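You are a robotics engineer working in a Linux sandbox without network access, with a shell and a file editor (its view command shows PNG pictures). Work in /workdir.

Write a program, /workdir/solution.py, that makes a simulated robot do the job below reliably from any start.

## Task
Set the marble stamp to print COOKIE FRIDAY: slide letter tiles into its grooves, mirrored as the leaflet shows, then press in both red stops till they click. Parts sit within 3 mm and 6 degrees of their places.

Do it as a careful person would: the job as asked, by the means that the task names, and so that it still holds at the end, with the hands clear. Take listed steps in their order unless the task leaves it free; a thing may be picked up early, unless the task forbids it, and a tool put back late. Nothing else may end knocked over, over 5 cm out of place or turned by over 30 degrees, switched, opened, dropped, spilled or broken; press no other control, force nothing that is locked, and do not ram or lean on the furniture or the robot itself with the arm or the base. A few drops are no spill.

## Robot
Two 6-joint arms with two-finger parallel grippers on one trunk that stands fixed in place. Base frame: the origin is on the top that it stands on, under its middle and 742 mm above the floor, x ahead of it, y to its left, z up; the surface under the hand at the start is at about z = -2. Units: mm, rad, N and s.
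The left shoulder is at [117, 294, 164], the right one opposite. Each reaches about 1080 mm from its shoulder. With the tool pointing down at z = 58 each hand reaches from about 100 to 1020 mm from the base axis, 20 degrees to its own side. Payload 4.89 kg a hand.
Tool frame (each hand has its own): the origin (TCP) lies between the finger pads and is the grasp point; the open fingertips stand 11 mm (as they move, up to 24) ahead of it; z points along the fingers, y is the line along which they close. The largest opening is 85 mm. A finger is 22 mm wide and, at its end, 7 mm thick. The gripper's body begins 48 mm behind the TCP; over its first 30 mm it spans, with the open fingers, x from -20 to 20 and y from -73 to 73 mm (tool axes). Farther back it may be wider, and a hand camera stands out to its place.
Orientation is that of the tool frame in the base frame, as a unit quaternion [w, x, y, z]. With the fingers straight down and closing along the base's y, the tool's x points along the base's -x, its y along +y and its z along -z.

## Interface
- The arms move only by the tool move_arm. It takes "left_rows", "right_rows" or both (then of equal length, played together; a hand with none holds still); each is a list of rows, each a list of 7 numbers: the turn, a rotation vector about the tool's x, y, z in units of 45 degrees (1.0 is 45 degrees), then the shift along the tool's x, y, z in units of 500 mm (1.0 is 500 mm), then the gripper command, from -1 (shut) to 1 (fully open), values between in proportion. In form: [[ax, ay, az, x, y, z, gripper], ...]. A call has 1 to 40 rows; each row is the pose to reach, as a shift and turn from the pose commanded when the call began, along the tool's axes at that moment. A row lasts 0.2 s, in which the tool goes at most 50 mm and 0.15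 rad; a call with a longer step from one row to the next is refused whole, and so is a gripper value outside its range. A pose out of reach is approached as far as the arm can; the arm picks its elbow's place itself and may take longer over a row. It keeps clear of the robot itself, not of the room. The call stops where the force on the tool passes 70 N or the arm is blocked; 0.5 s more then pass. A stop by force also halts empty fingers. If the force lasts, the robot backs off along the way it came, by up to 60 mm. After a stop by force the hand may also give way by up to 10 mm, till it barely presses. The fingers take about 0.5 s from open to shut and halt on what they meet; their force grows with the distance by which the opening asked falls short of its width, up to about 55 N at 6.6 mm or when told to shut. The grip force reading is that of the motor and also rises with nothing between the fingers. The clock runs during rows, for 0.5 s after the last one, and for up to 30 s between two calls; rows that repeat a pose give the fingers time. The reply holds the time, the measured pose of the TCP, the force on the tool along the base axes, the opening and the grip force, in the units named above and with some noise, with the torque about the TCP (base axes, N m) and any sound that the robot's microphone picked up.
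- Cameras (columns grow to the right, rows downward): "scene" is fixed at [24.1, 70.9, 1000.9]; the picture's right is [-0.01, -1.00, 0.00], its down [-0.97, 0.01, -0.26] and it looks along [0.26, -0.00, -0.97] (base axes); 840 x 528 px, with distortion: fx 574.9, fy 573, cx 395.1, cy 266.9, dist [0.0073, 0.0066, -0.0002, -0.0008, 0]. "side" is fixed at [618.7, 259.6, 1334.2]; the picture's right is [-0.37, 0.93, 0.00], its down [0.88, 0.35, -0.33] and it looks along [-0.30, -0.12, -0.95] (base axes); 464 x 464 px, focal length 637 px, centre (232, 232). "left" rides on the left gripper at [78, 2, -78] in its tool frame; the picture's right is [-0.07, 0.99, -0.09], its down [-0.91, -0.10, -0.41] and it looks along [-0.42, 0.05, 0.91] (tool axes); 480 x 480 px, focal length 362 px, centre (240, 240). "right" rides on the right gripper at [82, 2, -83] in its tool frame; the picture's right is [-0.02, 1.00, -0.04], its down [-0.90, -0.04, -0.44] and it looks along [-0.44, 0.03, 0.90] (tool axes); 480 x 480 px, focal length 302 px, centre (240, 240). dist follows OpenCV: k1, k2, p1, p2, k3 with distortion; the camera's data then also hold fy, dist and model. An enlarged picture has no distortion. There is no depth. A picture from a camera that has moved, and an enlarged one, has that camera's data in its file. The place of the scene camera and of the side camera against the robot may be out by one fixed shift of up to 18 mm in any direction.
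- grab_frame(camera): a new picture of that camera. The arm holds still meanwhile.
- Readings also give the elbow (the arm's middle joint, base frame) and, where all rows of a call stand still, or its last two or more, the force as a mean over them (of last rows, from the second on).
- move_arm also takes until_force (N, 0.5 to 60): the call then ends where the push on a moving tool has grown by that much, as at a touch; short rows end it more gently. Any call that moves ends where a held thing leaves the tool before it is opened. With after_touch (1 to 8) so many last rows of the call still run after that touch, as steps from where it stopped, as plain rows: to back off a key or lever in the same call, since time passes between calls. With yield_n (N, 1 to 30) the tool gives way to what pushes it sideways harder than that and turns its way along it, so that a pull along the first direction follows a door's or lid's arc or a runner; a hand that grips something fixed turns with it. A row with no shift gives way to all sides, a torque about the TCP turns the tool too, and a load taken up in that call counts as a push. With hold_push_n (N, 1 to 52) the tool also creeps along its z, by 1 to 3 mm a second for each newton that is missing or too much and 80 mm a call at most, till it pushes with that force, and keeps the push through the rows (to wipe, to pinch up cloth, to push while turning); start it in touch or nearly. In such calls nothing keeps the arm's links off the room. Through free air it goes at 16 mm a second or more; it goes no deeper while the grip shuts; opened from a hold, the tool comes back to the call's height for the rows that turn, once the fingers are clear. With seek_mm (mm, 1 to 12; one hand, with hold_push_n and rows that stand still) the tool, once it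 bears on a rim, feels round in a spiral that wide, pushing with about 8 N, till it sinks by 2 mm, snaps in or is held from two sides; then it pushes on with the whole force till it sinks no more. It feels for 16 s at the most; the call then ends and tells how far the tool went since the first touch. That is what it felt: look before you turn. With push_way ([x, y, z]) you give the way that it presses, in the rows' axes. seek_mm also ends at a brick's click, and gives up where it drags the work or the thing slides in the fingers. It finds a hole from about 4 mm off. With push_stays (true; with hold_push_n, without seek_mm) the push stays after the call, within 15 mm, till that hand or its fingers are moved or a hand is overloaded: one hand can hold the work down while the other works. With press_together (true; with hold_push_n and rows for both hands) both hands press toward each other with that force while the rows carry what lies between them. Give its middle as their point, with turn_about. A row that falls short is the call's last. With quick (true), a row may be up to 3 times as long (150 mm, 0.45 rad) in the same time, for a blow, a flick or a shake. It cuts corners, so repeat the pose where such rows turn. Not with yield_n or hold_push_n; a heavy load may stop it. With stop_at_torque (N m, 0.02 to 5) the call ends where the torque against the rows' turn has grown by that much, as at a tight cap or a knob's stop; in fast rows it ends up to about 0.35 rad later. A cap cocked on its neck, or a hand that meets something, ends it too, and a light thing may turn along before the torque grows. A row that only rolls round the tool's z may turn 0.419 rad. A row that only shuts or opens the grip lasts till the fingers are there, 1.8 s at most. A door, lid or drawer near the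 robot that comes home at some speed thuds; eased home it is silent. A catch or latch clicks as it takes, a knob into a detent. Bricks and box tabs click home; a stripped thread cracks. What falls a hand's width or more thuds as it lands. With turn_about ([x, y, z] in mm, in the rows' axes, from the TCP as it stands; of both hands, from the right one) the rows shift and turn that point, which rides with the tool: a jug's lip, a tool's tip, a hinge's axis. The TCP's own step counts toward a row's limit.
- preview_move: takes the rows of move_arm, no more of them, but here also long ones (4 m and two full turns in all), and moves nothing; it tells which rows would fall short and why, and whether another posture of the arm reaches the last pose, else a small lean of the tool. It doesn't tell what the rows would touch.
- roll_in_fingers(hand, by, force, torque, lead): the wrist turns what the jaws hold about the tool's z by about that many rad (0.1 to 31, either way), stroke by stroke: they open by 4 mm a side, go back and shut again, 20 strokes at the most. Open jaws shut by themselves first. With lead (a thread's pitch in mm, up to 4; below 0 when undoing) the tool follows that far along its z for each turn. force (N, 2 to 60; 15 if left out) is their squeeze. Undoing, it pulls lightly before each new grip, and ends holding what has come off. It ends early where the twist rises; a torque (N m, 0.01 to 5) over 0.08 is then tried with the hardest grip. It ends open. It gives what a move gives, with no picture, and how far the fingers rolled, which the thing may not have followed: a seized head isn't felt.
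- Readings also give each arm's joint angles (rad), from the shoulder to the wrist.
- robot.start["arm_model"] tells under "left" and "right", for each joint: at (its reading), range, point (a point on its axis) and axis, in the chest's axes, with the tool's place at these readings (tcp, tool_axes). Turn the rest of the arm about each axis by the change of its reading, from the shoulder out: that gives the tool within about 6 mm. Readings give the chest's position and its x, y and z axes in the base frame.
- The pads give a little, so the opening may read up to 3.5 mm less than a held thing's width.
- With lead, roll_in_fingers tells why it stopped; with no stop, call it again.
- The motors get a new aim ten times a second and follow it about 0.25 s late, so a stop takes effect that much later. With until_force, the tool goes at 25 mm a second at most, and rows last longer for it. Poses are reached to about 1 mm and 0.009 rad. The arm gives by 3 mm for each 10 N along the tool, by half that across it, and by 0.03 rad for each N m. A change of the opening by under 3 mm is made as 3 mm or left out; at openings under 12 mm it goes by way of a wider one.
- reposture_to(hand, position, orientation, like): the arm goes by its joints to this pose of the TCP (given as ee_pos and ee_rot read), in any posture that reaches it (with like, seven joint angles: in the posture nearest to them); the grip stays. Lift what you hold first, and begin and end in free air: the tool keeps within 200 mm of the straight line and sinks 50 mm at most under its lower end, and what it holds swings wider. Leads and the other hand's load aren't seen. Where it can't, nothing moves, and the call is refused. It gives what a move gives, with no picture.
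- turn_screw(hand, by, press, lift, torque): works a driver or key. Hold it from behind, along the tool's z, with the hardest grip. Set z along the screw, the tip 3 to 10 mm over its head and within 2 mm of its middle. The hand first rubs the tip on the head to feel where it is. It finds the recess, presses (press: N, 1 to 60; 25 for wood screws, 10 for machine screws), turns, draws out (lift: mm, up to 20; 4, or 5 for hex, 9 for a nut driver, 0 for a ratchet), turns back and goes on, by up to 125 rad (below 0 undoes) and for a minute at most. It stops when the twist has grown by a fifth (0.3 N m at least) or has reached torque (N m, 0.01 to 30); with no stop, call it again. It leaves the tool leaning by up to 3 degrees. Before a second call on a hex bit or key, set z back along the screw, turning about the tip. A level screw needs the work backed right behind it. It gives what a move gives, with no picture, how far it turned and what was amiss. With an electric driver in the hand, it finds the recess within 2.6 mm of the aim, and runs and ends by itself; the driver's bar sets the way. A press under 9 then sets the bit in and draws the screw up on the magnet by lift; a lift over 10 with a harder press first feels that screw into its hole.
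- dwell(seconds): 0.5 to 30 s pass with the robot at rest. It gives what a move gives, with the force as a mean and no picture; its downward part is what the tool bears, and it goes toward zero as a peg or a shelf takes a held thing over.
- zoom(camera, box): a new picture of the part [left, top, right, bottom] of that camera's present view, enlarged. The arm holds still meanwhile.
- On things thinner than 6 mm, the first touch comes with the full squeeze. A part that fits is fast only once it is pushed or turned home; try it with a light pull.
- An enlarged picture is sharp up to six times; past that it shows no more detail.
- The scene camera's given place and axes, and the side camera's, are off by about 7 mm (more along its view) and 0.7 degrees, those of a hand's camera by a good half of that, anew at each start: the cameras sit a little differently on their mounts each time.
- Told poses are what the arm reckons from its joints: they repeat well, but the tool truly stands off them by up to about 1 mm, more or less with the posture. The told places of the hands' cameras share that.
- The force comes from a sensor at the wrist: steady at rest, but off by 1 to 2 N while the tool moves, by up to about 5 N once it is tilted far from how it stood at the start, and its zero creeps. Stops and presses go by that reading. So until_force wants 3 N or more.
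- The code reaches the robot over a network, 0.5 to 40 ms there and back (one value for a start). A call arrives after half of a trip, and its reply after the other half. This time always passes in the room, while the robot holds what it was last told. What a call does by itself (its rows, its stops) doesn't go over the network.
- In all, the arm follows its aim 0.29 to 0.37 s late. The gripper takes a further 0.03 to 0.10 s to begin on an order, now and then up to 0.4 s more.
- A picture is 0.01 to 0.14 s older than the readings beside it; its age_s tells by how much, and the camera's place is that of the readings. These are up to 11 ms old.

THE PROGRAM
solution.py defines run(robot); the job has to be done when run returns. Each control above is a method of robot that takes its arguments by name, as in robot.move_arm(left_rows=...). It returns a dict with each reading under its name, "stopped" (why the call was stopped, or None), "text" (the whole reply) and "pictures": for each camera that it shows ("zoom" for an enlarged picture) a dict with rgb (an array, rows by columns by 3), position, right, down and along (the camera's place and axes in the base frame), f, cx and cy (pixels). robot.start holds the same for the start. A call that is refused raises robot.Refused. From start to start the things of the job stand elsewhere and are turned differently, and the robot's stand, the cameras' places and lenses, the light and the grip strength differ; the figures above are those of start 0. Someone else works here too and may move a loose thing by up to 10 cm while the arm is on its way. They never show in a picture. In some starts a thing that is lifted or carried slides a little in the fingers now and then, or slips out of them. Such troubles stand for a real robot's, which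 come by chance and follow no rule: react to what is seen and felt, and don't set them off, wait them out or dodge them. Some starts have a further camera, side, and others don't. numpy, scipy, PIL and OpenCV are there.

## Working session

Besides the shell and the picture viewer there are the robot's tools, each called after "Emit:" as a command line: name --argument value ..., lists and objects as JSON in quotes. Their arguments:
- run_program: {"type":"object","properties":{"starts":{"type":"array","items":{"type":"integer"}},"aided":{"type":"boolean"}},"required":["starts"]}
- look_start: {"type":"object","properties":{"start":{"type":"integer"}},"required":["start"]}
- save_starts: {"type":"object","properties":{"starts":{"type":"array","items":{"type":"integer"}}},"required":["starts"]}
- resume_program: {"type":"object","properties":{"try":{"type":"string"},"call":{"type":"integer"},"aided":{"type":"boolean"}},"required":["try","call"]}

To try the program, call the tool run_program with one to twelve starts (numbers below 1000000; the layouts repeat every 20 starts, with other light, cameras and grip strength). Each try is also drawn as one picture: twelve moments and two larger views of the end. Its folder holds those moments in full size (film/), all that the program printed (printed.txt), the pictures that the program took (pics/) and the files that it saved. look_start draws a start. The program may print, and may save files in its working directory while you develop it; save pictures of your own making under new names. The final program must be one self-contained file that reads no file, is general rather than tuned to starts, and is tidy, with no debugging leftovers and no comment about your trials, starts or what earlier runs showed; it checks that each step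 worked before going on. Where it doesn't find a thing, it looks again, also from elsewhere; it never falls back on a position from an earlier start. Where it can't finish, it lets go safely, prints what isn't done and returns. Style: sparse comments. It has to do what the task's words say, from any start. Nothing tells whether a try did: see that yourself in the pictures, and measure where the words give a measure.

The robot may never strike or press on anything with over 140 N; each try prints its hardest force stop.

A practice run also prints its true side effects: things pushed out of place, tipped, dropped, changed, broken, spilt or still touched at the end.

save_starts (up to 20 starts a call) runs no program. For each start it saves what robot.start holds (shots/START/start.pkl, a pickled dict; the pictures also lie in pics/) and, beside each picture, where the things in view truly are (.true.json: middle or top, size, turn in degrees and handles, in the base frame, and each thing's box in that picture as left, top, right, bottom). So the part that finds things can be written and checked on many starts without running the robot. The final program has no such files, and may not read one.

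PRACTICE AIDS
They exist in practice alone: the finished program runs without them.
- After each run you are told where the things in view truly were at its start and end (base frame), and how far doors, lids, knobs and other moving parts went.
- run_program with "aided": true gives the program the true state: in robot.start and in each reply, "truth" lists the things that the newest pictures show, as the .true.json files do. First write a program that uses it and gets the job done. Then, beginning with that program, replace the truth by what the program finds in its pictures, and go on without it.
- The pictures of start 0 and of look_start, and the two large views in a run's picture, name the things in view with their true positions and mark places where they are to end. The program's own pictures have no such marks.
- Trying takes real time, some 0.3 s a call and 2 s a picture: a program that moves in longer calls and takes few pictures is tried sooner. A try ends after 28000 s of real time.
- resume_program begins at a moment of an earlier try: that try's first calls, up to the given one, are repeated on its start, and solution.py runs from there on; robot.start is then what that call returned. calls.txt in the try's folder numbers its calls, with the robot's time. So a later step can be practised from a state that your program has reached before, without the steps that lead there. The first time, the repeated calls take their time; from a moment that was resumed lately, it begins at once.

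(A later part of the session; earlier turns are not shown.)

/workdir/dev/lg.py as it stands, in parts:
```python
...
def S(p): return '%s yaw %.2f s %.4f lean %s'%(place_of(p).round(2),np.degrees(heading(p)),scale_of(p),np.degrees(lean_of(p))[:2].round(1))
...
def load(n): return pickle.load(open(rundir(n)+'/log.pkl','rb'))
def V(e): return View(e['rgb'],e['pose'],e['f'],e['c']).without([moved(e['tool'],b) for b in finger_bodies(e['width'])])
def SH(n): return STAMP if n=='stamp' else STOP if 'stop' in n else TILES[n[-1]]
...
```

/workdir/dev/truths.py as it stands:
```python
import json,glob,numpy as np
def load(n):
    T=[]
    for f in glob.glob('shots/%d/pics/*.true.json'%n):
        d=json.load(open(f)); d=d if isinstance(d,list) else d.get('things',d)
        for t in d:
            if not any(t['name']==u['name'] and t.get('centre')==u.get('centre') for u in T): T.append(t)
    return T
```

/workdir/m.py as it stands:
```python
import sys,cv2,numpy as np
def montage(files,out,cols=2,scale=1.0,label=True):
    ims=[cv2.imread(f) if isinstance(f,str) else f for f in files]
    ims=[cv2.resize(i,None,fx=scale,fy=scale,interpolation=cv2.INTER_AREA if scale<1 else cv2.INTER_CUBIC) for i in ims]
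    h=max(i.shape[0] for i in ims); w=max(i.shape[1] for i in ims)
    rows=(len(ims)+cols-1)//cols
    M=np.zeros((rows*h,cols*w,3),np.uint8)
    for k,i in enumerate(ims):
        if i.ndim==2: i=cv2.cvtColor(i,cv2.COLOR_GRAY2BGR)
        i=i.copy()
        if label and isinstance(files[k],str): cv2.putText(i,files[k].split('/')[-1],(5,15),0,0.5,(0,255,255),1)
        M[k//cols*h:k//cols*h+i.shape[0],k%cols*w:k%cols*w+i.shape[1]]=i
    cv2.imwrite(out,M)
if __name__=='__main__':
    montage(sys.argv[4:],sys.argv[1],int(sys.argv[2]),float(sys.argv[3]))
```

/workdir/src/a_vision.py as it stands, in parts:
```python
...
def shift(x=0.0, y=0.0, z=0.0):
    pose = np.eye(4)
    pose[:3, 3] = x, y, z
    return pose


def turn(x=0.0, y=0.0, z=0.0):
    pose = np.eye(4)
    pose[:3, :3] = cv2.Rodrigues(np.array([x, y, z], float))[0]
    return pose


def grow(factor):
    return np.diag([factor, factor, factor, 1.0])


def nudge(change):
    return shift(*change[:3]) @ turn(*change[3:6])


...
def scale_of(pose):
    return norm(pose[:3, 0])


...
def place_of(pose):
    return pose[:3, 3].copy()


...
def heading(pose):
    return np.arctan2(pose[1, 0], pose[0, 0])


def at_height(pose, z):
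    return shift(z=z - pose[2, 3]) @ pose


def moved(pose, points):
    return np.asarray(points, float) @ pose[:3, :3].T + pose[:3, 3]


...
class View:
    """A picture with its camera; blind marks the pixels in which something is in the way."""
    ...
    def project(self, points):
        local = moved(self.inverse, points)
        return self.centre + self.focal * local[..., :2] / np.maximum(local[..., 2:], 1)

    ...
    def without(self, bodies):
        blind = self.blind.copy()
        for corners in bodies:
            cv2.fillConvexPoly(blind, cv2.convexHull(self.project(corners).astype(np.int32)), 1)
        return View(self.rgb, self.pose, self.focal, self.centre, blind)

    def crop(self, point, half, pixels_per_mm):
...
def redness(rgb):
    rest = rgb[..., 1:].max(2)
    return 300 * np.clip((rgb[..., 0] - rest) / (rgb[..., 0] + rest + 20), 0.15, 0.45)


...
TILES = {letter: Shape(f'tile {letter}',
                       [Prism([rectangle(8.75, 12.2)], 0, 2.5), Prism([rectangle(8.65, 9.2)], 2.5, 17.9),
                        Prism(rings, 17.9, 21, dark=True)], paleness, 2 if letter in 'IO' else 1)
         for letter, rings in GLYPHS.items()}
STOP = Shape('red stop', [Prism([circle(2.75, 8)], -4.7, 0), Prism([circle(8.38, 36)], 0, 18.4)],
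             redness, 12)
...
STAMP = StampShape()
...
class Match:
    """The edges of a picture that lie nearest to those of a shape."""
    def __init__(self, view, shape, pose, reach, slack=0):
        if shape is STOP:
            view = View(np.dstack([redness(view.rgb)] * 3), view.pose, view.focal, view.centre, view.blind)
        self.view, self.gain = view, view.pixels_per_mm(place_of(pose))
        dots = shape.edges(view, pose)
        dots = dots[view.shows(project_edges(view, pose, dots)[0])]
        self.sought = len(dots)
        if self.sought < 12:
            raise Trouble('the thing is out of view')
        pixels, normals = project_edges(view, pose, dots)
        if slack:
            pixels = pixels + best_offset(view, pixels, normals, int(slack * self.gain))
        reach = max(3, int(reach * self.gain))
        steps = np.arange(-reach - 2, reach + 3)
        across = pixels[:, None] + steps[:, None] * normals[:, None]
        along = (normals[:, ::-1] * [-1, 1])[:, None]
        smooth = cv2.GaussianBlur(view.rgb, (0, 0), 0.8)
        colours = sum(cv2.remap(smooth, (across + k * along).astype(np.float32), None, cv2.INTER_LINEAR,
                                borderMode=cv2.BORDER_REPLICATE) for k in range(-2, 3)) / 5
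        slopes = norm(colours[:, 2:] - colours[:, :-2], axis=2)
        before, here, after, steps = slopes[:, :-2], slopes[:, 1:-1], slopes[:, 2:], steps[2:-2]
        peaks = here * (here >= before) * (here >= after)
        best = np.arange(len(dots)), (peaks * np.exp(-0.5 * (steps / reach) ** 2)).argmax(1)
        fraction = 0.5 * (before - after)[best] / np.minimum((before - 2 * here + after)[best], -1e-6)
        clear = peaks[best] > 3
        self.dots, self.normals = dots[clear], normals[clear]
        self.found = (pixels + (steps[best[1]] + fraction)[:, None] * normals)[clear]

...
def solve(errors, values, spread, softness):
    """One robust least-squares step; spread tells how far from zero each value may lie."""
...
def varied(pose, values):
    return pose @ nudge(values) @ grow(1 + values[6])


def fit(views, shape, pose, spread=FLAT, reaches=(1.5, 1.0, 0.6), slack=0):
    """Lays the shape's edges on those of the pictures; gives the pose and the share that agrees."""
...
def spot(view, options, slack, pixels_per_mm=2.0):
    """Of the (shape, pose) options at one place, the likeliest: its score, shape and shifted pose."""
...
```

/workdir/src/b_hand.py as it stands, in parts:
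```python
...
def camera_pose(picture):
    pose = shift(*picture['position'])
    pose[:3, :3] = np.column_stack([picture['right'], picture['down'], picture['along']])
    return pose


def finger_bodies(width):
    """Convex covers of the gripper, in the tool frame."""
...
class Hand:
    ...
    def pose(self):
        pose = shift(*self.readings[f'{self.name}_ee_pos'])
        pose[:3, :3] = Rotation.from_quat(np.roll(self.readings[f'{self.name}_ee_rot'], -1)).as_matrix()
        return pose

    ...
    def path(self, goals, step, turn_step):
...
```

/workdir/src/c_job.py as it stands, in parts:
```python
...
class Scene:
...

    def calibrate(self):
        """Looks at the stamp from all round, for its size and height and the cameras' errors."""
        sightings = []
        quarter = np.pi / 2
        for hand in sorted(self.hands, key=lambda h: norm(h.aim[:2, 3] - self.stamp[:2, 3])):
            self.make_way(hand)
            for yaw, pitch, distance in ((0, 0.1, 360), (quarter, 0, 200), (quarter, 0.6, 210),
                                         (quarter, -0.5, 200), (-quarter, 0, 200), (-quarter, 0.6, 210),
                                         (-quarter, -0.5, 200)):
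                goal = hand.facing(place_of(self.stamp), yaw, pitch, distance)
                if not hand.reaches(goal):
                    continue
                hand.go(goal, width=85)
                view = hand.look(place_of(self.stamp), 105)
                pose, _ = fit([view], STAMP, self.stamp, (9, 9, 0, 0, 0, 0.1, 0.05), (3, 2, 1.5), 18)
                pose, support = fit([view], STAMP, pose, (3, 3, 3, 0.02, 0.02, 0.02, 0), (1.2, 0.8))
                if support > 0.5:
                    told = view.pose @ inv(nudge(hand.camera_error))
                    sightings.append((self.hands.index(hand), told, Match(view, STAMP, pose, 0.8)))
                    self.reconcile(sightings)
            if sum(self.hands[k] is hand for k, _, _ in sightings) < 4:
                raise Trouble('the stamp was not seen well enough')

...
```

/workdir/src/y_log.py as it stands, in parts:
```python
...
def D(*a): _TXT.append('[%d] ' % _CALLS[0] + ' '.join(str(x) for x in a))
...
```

View /workdir/v/a.png

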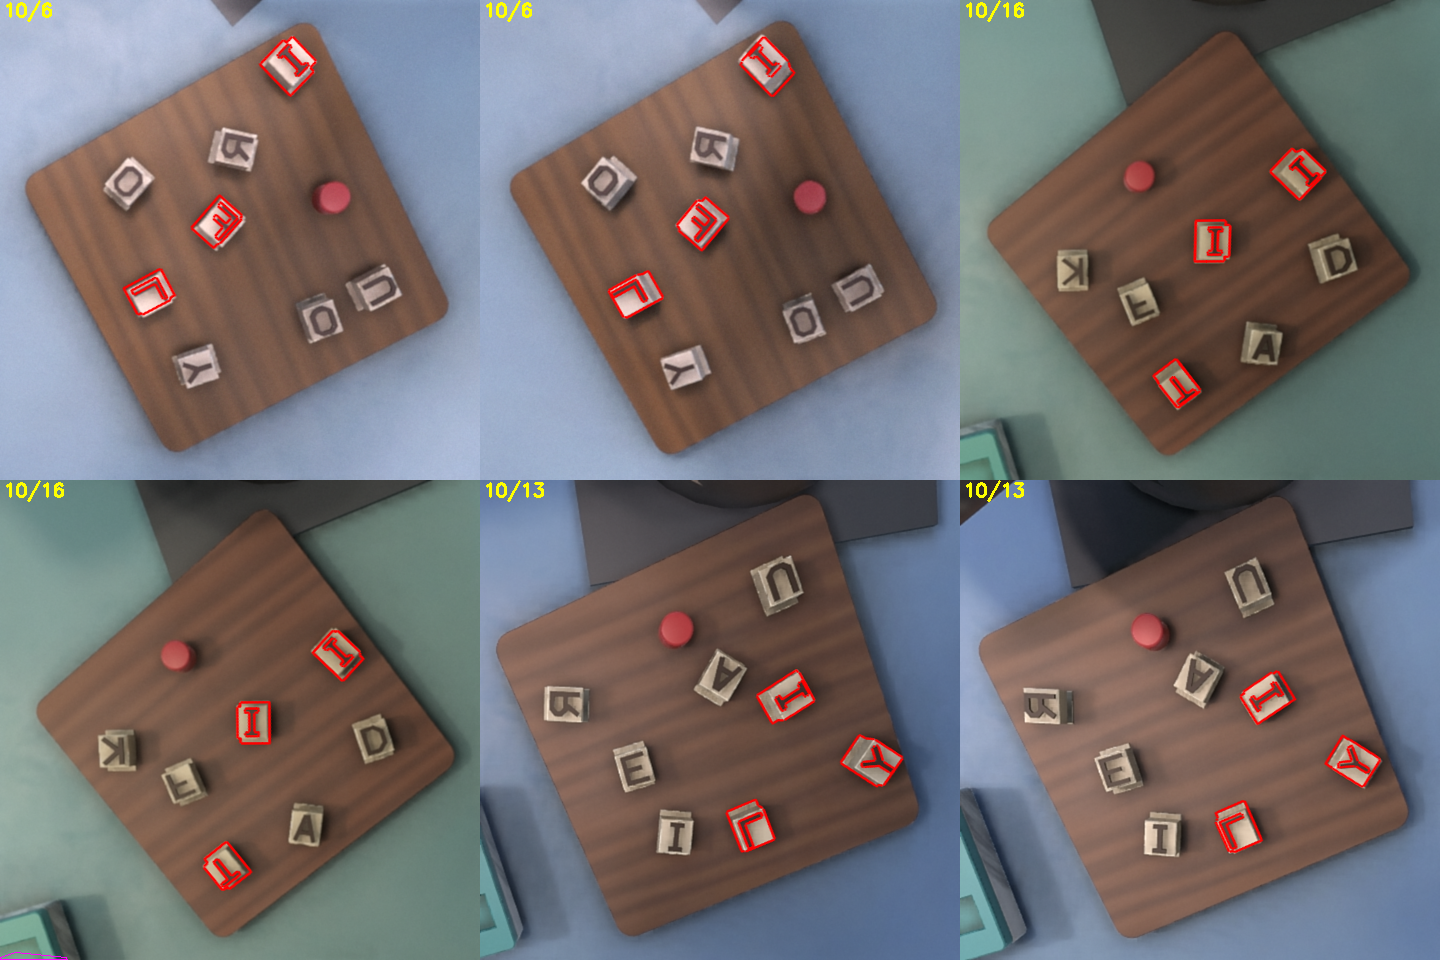

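```bash
cd /workdir && export OMP_NUM_THREADS=1; cat > dev/t4.py <<'E'
import sys; sys.path.insert(0,'dev')
import lg; from lg import *
TOUCH={3:33.42-.12,6:36.59+1.26,7:36.73+.22,8:33.78+.42,13:33.95,16:30.61+.74}
for n in (3,6,8,13):
    L=load('10/%d'%n); sg=[]
    for e in L:
        if 'calibrate' in e['who']:
            v=V(e); sg.append((int(e['hand']=='right'),e['pose']@inv(nudge(e['fix'])),Match(v,STAMP,e['fits'][-1]['pose'],.8))); start=e['fits'][0]['start']
    for wob,zs,usef in (((.3,.001),20,0),((.3,.001),20,.02),((.5,.002),0,0)):
        st=start if zs else at_height(start,TOUCH[n])
        def errors(values):
            cams,w=values[7:19].reshape(2,6),values[21:].reshape(-1,6)
            return np.concatenate([m.errors(m.view.pose@np.diag([1+values[19+k]]*2+[1,1])@inv(t@nudge(cams[k]+x))@varied(st,values)) for (k,t,m),x in zip(sg,w)])
        sp=np.r_[20,20,zs,0,0,.2,.1,np.tile(np.repeat([4,.006],3),2),usef,usef,np.tile(np.repeat(wob,3),len(sg))]; x=np.zeros(len(sp))
        for soft in (10,1,.3,.2): x=solve(errors,x,sp,soft)
        w=x[21:].reshape(-1,6); c=x[7:19].reshape(2,6)*[1,1,1,1e3,1e3,1e3]
        print(n,S(varied(st,x))[:44],c.round(1).tolist(),x[19:21].round(4),'wob',(w.std(0)*[1,1,1,1e3,1e3,1e3]).round(2))
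    E=[e for e in L if 'survey' in e['who']]
    for a,b in zip(E[::2],E[1::2]):
        o=[]
        for f in a['fits']:
            sh=SH(f['name']); P=[]
            for e in (a,b):
                v=V(e); _,_,p=spot(v,[(sh,f['pose'])],6); p,sup=fit([v.crop(moved(p,sh.middle),24,4)],sh,at_height(p,TOUCH[n]-25*scale_of(p)),(2,2,0,0,0,.15,0),(1.2,1,.8)); P.append((place_of(p),sup))
            o.append([*(a['tool'][:3,:3].T@(P[1][0]-P[0][0]))[:2],P[0][1],P[1][1]])
        o=np.array(o); print('   survey mismatch',np.median(o,0).round(2),'minsup',np.sort(o[:,2:].min(1)).round(2))
E
python3 dev/t4.py; cat runs/010_start6/pics/$(ls runs/010_start6/pics | grep zoom.json | tail -1) | tr -d ' \n' | cut -c1-600
```

```text
3 [284.37  52.03  33.42] yaw -64.87 s 1.0211 l [[-0.9, 2.0, 2.1, -8.4, 2.7, 10.6], [3.4, 2.9, -5.7, 1.6, -6.6, 2.8]] [0. 0.] wob [0.28 0.14 0.37 0.51 0.65 0.85]
3 [284.37  52.02  33.46] yaw -64.82 s 1.0268 l [[-0.9, 2.2, 2.4, -8.9, 2.5, 9.8], [3.3, 3.1, -6.1, 1.4, -6.3, 2.1]] [-0.0074 -0.004 ] wob [0.28 0.15 0.38 0.46 0.61 0.79]
3 [284.4   52.18  33.3 ] yaw -64.90 s 1.0208 l [[-0.7, 1.8, 2.3, -9.0, 1.9, 10.8], [3.6, 2.8, -5.5, 1.3, -7.2, 3.2]] [0. 0.] wob [0.42 0.2  0.42 1.23 1.46 1.39]
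   survey mismatch [0.37 0.53 0.91 0.87] minsup [0.61 0.75 0.83 0.87 0.87 0.88 0.89 0.89 0.92]
   survey mismatch [ 0.74 -0.08  0.94  0.9 ] minsup [0.47 0.75 0.78 0.9  0.9  0.9  0.94 0.97]
6 [348.45  22.01  36.59] yaw -90.02 s 1.0019 l [[-0.6, 2.2, 0.2, -5.3, -11.3, 12.2], [2.3, 0.2, -5.7, -10.4, 1.2, 3.6]] [0. 0.] wob [0.18 0.16 0.61 0.65 0.59 1.23]
6 [348.45  22.01  36.49] yaw -90.02 s 0.9950 l [[-0.5, 1.8, -0.0, -5.5, -11.1, 12.1], [2.3, -0.1, -5.2, -10.5, 1.3, 3.7]] [0.0087 0.0052] wob [0.17 0.16 0.64 0.64 0.67 1.21]
6 [348.51  22.04  37.85] yaw -89.95 s 1.0005 l [[-0.9, 2.4, -0.6, -5.9, -9.7, 11.3], [2.2, 0.7, -6.4, -9.6, 1.4, 2.6]] [0. 0.] wob [0.25 0.52 0.77 1.53 1.13 1.81]
   survey mismatch [1.07 0.46 0.87 0.77] minsup [0.24 0.48 0.51 0.64 0.77 0.77 0.78 0.81 0.85 0.87]
   survey mismatch [1.83 0.44 0.88 0.88] minsup [0.69 0.86 0.86 0.87 0.88 0.89 0.89 0.95]
{"position":[371.0,356.6,441.6],"right":[0.2901,0.9532,-0.0852],"down":[0.9471,-0.2733,0.1682],"along":[0.137,-0.1296,-0.982],"f":742.9,"cx":267.5,"cy":385.6,"age_s":0.042}Traceback (most recent call last):
  File "/workdir/dev/t4.py", line 8, in <module>
    v=V(e); sg.append((int(e['hand']=='right'),e['pose']@inv(nudge(e['fix'])),Match(v,STAMP,e['fits'][-1]['pose'],.8))); start=e['fits'][0]['start']
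                                                                              ~~~~~^^^^^^^^^^^^^^^^^^^^^^^^^^^^^^^^^^
  File "<string>", line 365, in __init__
lg.Trouble: the thing is out of view
```

```bash
cd /workdir && export OMP_NUM_THREADS=1; python3 - <<'E'
p='src/a_vision.py'; s=open(p).read()
s=s.replace("""        if shape is STOP:
            view = View(np.dstack([redness(view.rgb)] * 3), view.pose, view.focal, view.centre, view.blind)
""","")
open(p,'w').write(s)
E
cat > dev/t5.py <<'E'
import sys; sys.path.insert(0,'dev')
import lg; from lg import *
from scipy.optimize import least_squares
L4=pickle.load(open('runs/004_start0/log.pkl','rb')); L6=pickle.load(open('runs/006_start0/log.pkl','rb')); s=.9565
FIX=dict(right=np.array([2.68,1.57,-5.7,-.0015,-.0009,.0026]),left=np.array([2.08,1.44,-4.5,.0052,.0047,0]))
def W(e):
    p=e['pic']; T=shift(*e['p']); T[:3,:3]=e['R']
    return View(p['rgb'],camera_pose(p)@nudge(FIX[e['hand']]),p['f'],(p['cx']-.5,p['cy']-.5)).without([moved(T,b) for b in finger_bodies(e['w'])])
M=[]
for E,l,pose in ((L4[7:13]+[L4[0]]+L6[:2],'E',shift(329.8,309.7,11.1)@turn(z=-.945)),(L4[20:26]+[L4[15]],'A',shift(266,-145.5,11.1)@turn(z=1.835))):
    for e in E:
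        sh=TILES[l]; v=W(e).crop(moved(pose,sh.middle),24,12); p,sup=fit([v],sh,pose@grow(s),(3,3,1,.02,.02,.1,0),slack=3); M.append((Match(v,sh,p,.5),at_height(shift(*place_of(p))@turn(z=heading(p))@grow(s),11.1),Match(v,sh,p,.5).dots.copy()))
D0=np.array([8.75,12.2,2.5,8.65,9.2,17.9,17.9,21,1,1])
def warp(d,D):
    d=d.copy(); x,y,z=d[:,0].copy(),d[:,1].copy(),d[:,2].copy()
    fl=(z<=2.501)&((abs(y)>12.1)|(abs(x)>8.7)); le=(z>=17.899)&(abs(x)<7.5)&(abs(y)<8.5); bo=~fl&~le
    d[fl,:3]*=D[:3]/D0[:3]; d[bo,:3]*=D[3:6]/D0[3:6]; d[le,:2]*=D[8:10]; d[le,2]=np.interp(z[le],(17.9,21),D[6:8]); return d
def res(x):
    o=[]
    for (m,p,d),w in zip(M,x[10:].reshape(-1,4)):
        m.dots=warp(d,x[:10]); o+=[m.errors(p@shift(*w[:3])@turn(z=w[3])),[w[2]*.15]]
    return np.concatenate(o)
r=least_squares(res,np.r_[D0,np.zeros(4*len(M))],loss='soft_l1',f_scale=.07); print(r.x[:10].round(3),np.median(abs(r.fun)),r.x[12::4].round(1))
E
python3 dev/t5.py
```

```text
[ 8.967 12.227  1.536  8.776  9.317 16.234 16.547 20.158  1.012  1.011] 0.042441242323901784 [-4.3 -0.3 -0.3 -1.   0.4 -0.2  0.6  0.5  1.2  0.2 -1.2  1.1  1.  -0.7 -0.6  1.4]
```

```bash
cd /workdir && export OMP_NUM_THREADS=1; python3 - <<'E'
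import sys; sys.path.insert(0,'dev')
import truths
for n,s in ((16,.956),(0,.956),(6,1.001),(7,1.0116),(3,1.021),(13,1.037),(8,1.049)):
    T=truths.load(n); print(n,s,{tuple(t['size']) for t in T if 'tile' in t['name'] or 'stop' in t['name'] or 'marble' in t['name']})
from lg import *
L=pickle.load(open('runs/006_start0/log.pkl','rb')); s=.9565; ims=[]
fix=np.array([2.08,1.44,-4.5,.0052,.0047,0])
def T(e): T=shift(*e['p']); T[:3,:3]=e['R']; return T
g=inv(T(L[1]))@shift(330.07,309.69,11.1)@turn(z=np.radians(-54.17))@grow(s)
for i in (3,5):
    p=L[i]['pic']; v=View(p['rgb'],camera_pose(p)@nudge(fix),p['f'],(p['cx']-.5,p['cy']-.5)); P=T(L[i])@g
    c=v.crop(moved(P,(0,0,10)),18,18); im=np.clip(c.rgb,0,255).astype(np.uint8)[:,:,::-1].copy()
    for pr in TILES['E'].prisms:
        for lv in pr.points: cv2.polylines(im,[np.round(c.project(moved(P,lv))).astype(np.int32)],True,(0,0,255),1)
    ims.append(im)
montage(ims,'v/a.png',2)
E
```

```text
16 0.956 {(17.0, 23.0, 20.0), (16.0, 16.0, 23.0)}
0 0.956 {(153.0, 88.0, 36.0), (17.0, 23.0, 20.0), (16.0, 16.0, 23.0)}
6 1.001 {(17.0, 17.0, 24.0), (17.0, 24.0, 21.0)}
7 1.0116 {(18.0, 25.0, 21.0), (17.0, 17.0, 24.0)}
3 1.021 {(18.0, 25.0, 21.0), (17.0, 17.0, 24.0)}
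13 1.037 {(17.0, 17.0, 25.0), (18.0, 25.0, 22.0), (166.0, 96.0, 39.0)}
8 1.049 {(18.0, 26.0, 22.0), (18.0, 18.0, 25.0)}
```

View /workdir/v/a.png

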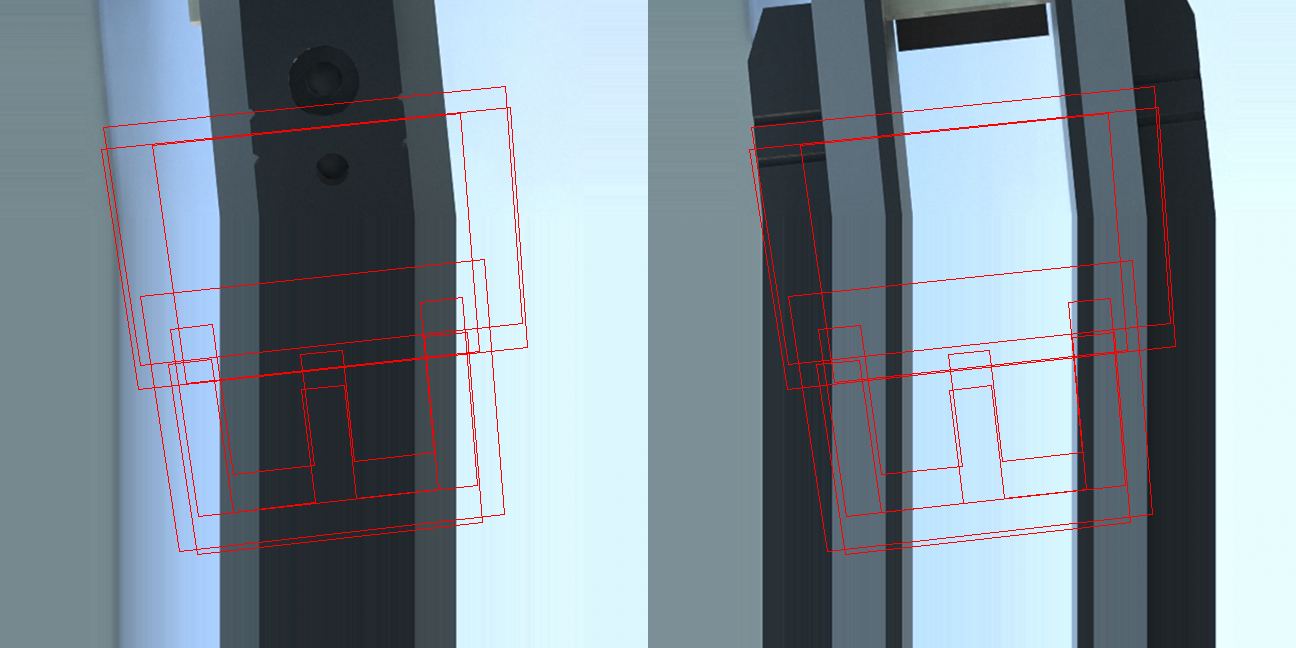

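```bash
cd /workdir && export OMP_NUM_THREADS=1; python3 - <<'E'
import sys; sys.path.insert(0,'dev')
from lg import *
L=pickle.load(open('runs/006_start0/log.pkl','rb')); ims=[]
for i,c in ((3,(180,210)),(5,(215,215))):
    im=L[i]['pic']['rgb'][:,:,::-1]; M=cv2.getRotationMatrix2D(c,180-6.3,2.4); M[:,2]+=np.array([330,330])-c
    im=cv2.warpAffine(im,M,(660,660),flags=cv2.INTER_CUBIC); ims.append(im); print(L[i]['pic']['position'],L[i]['pic']['along'])
montage(ims,'v/a.png',2)
E
```

```text
[331.4 194.6 180.2] [ 0.0508 -0.9978 -0.0432]
[331.4 194.6 180.2] [ 0.0508 -0.9977 -0.0438]
```

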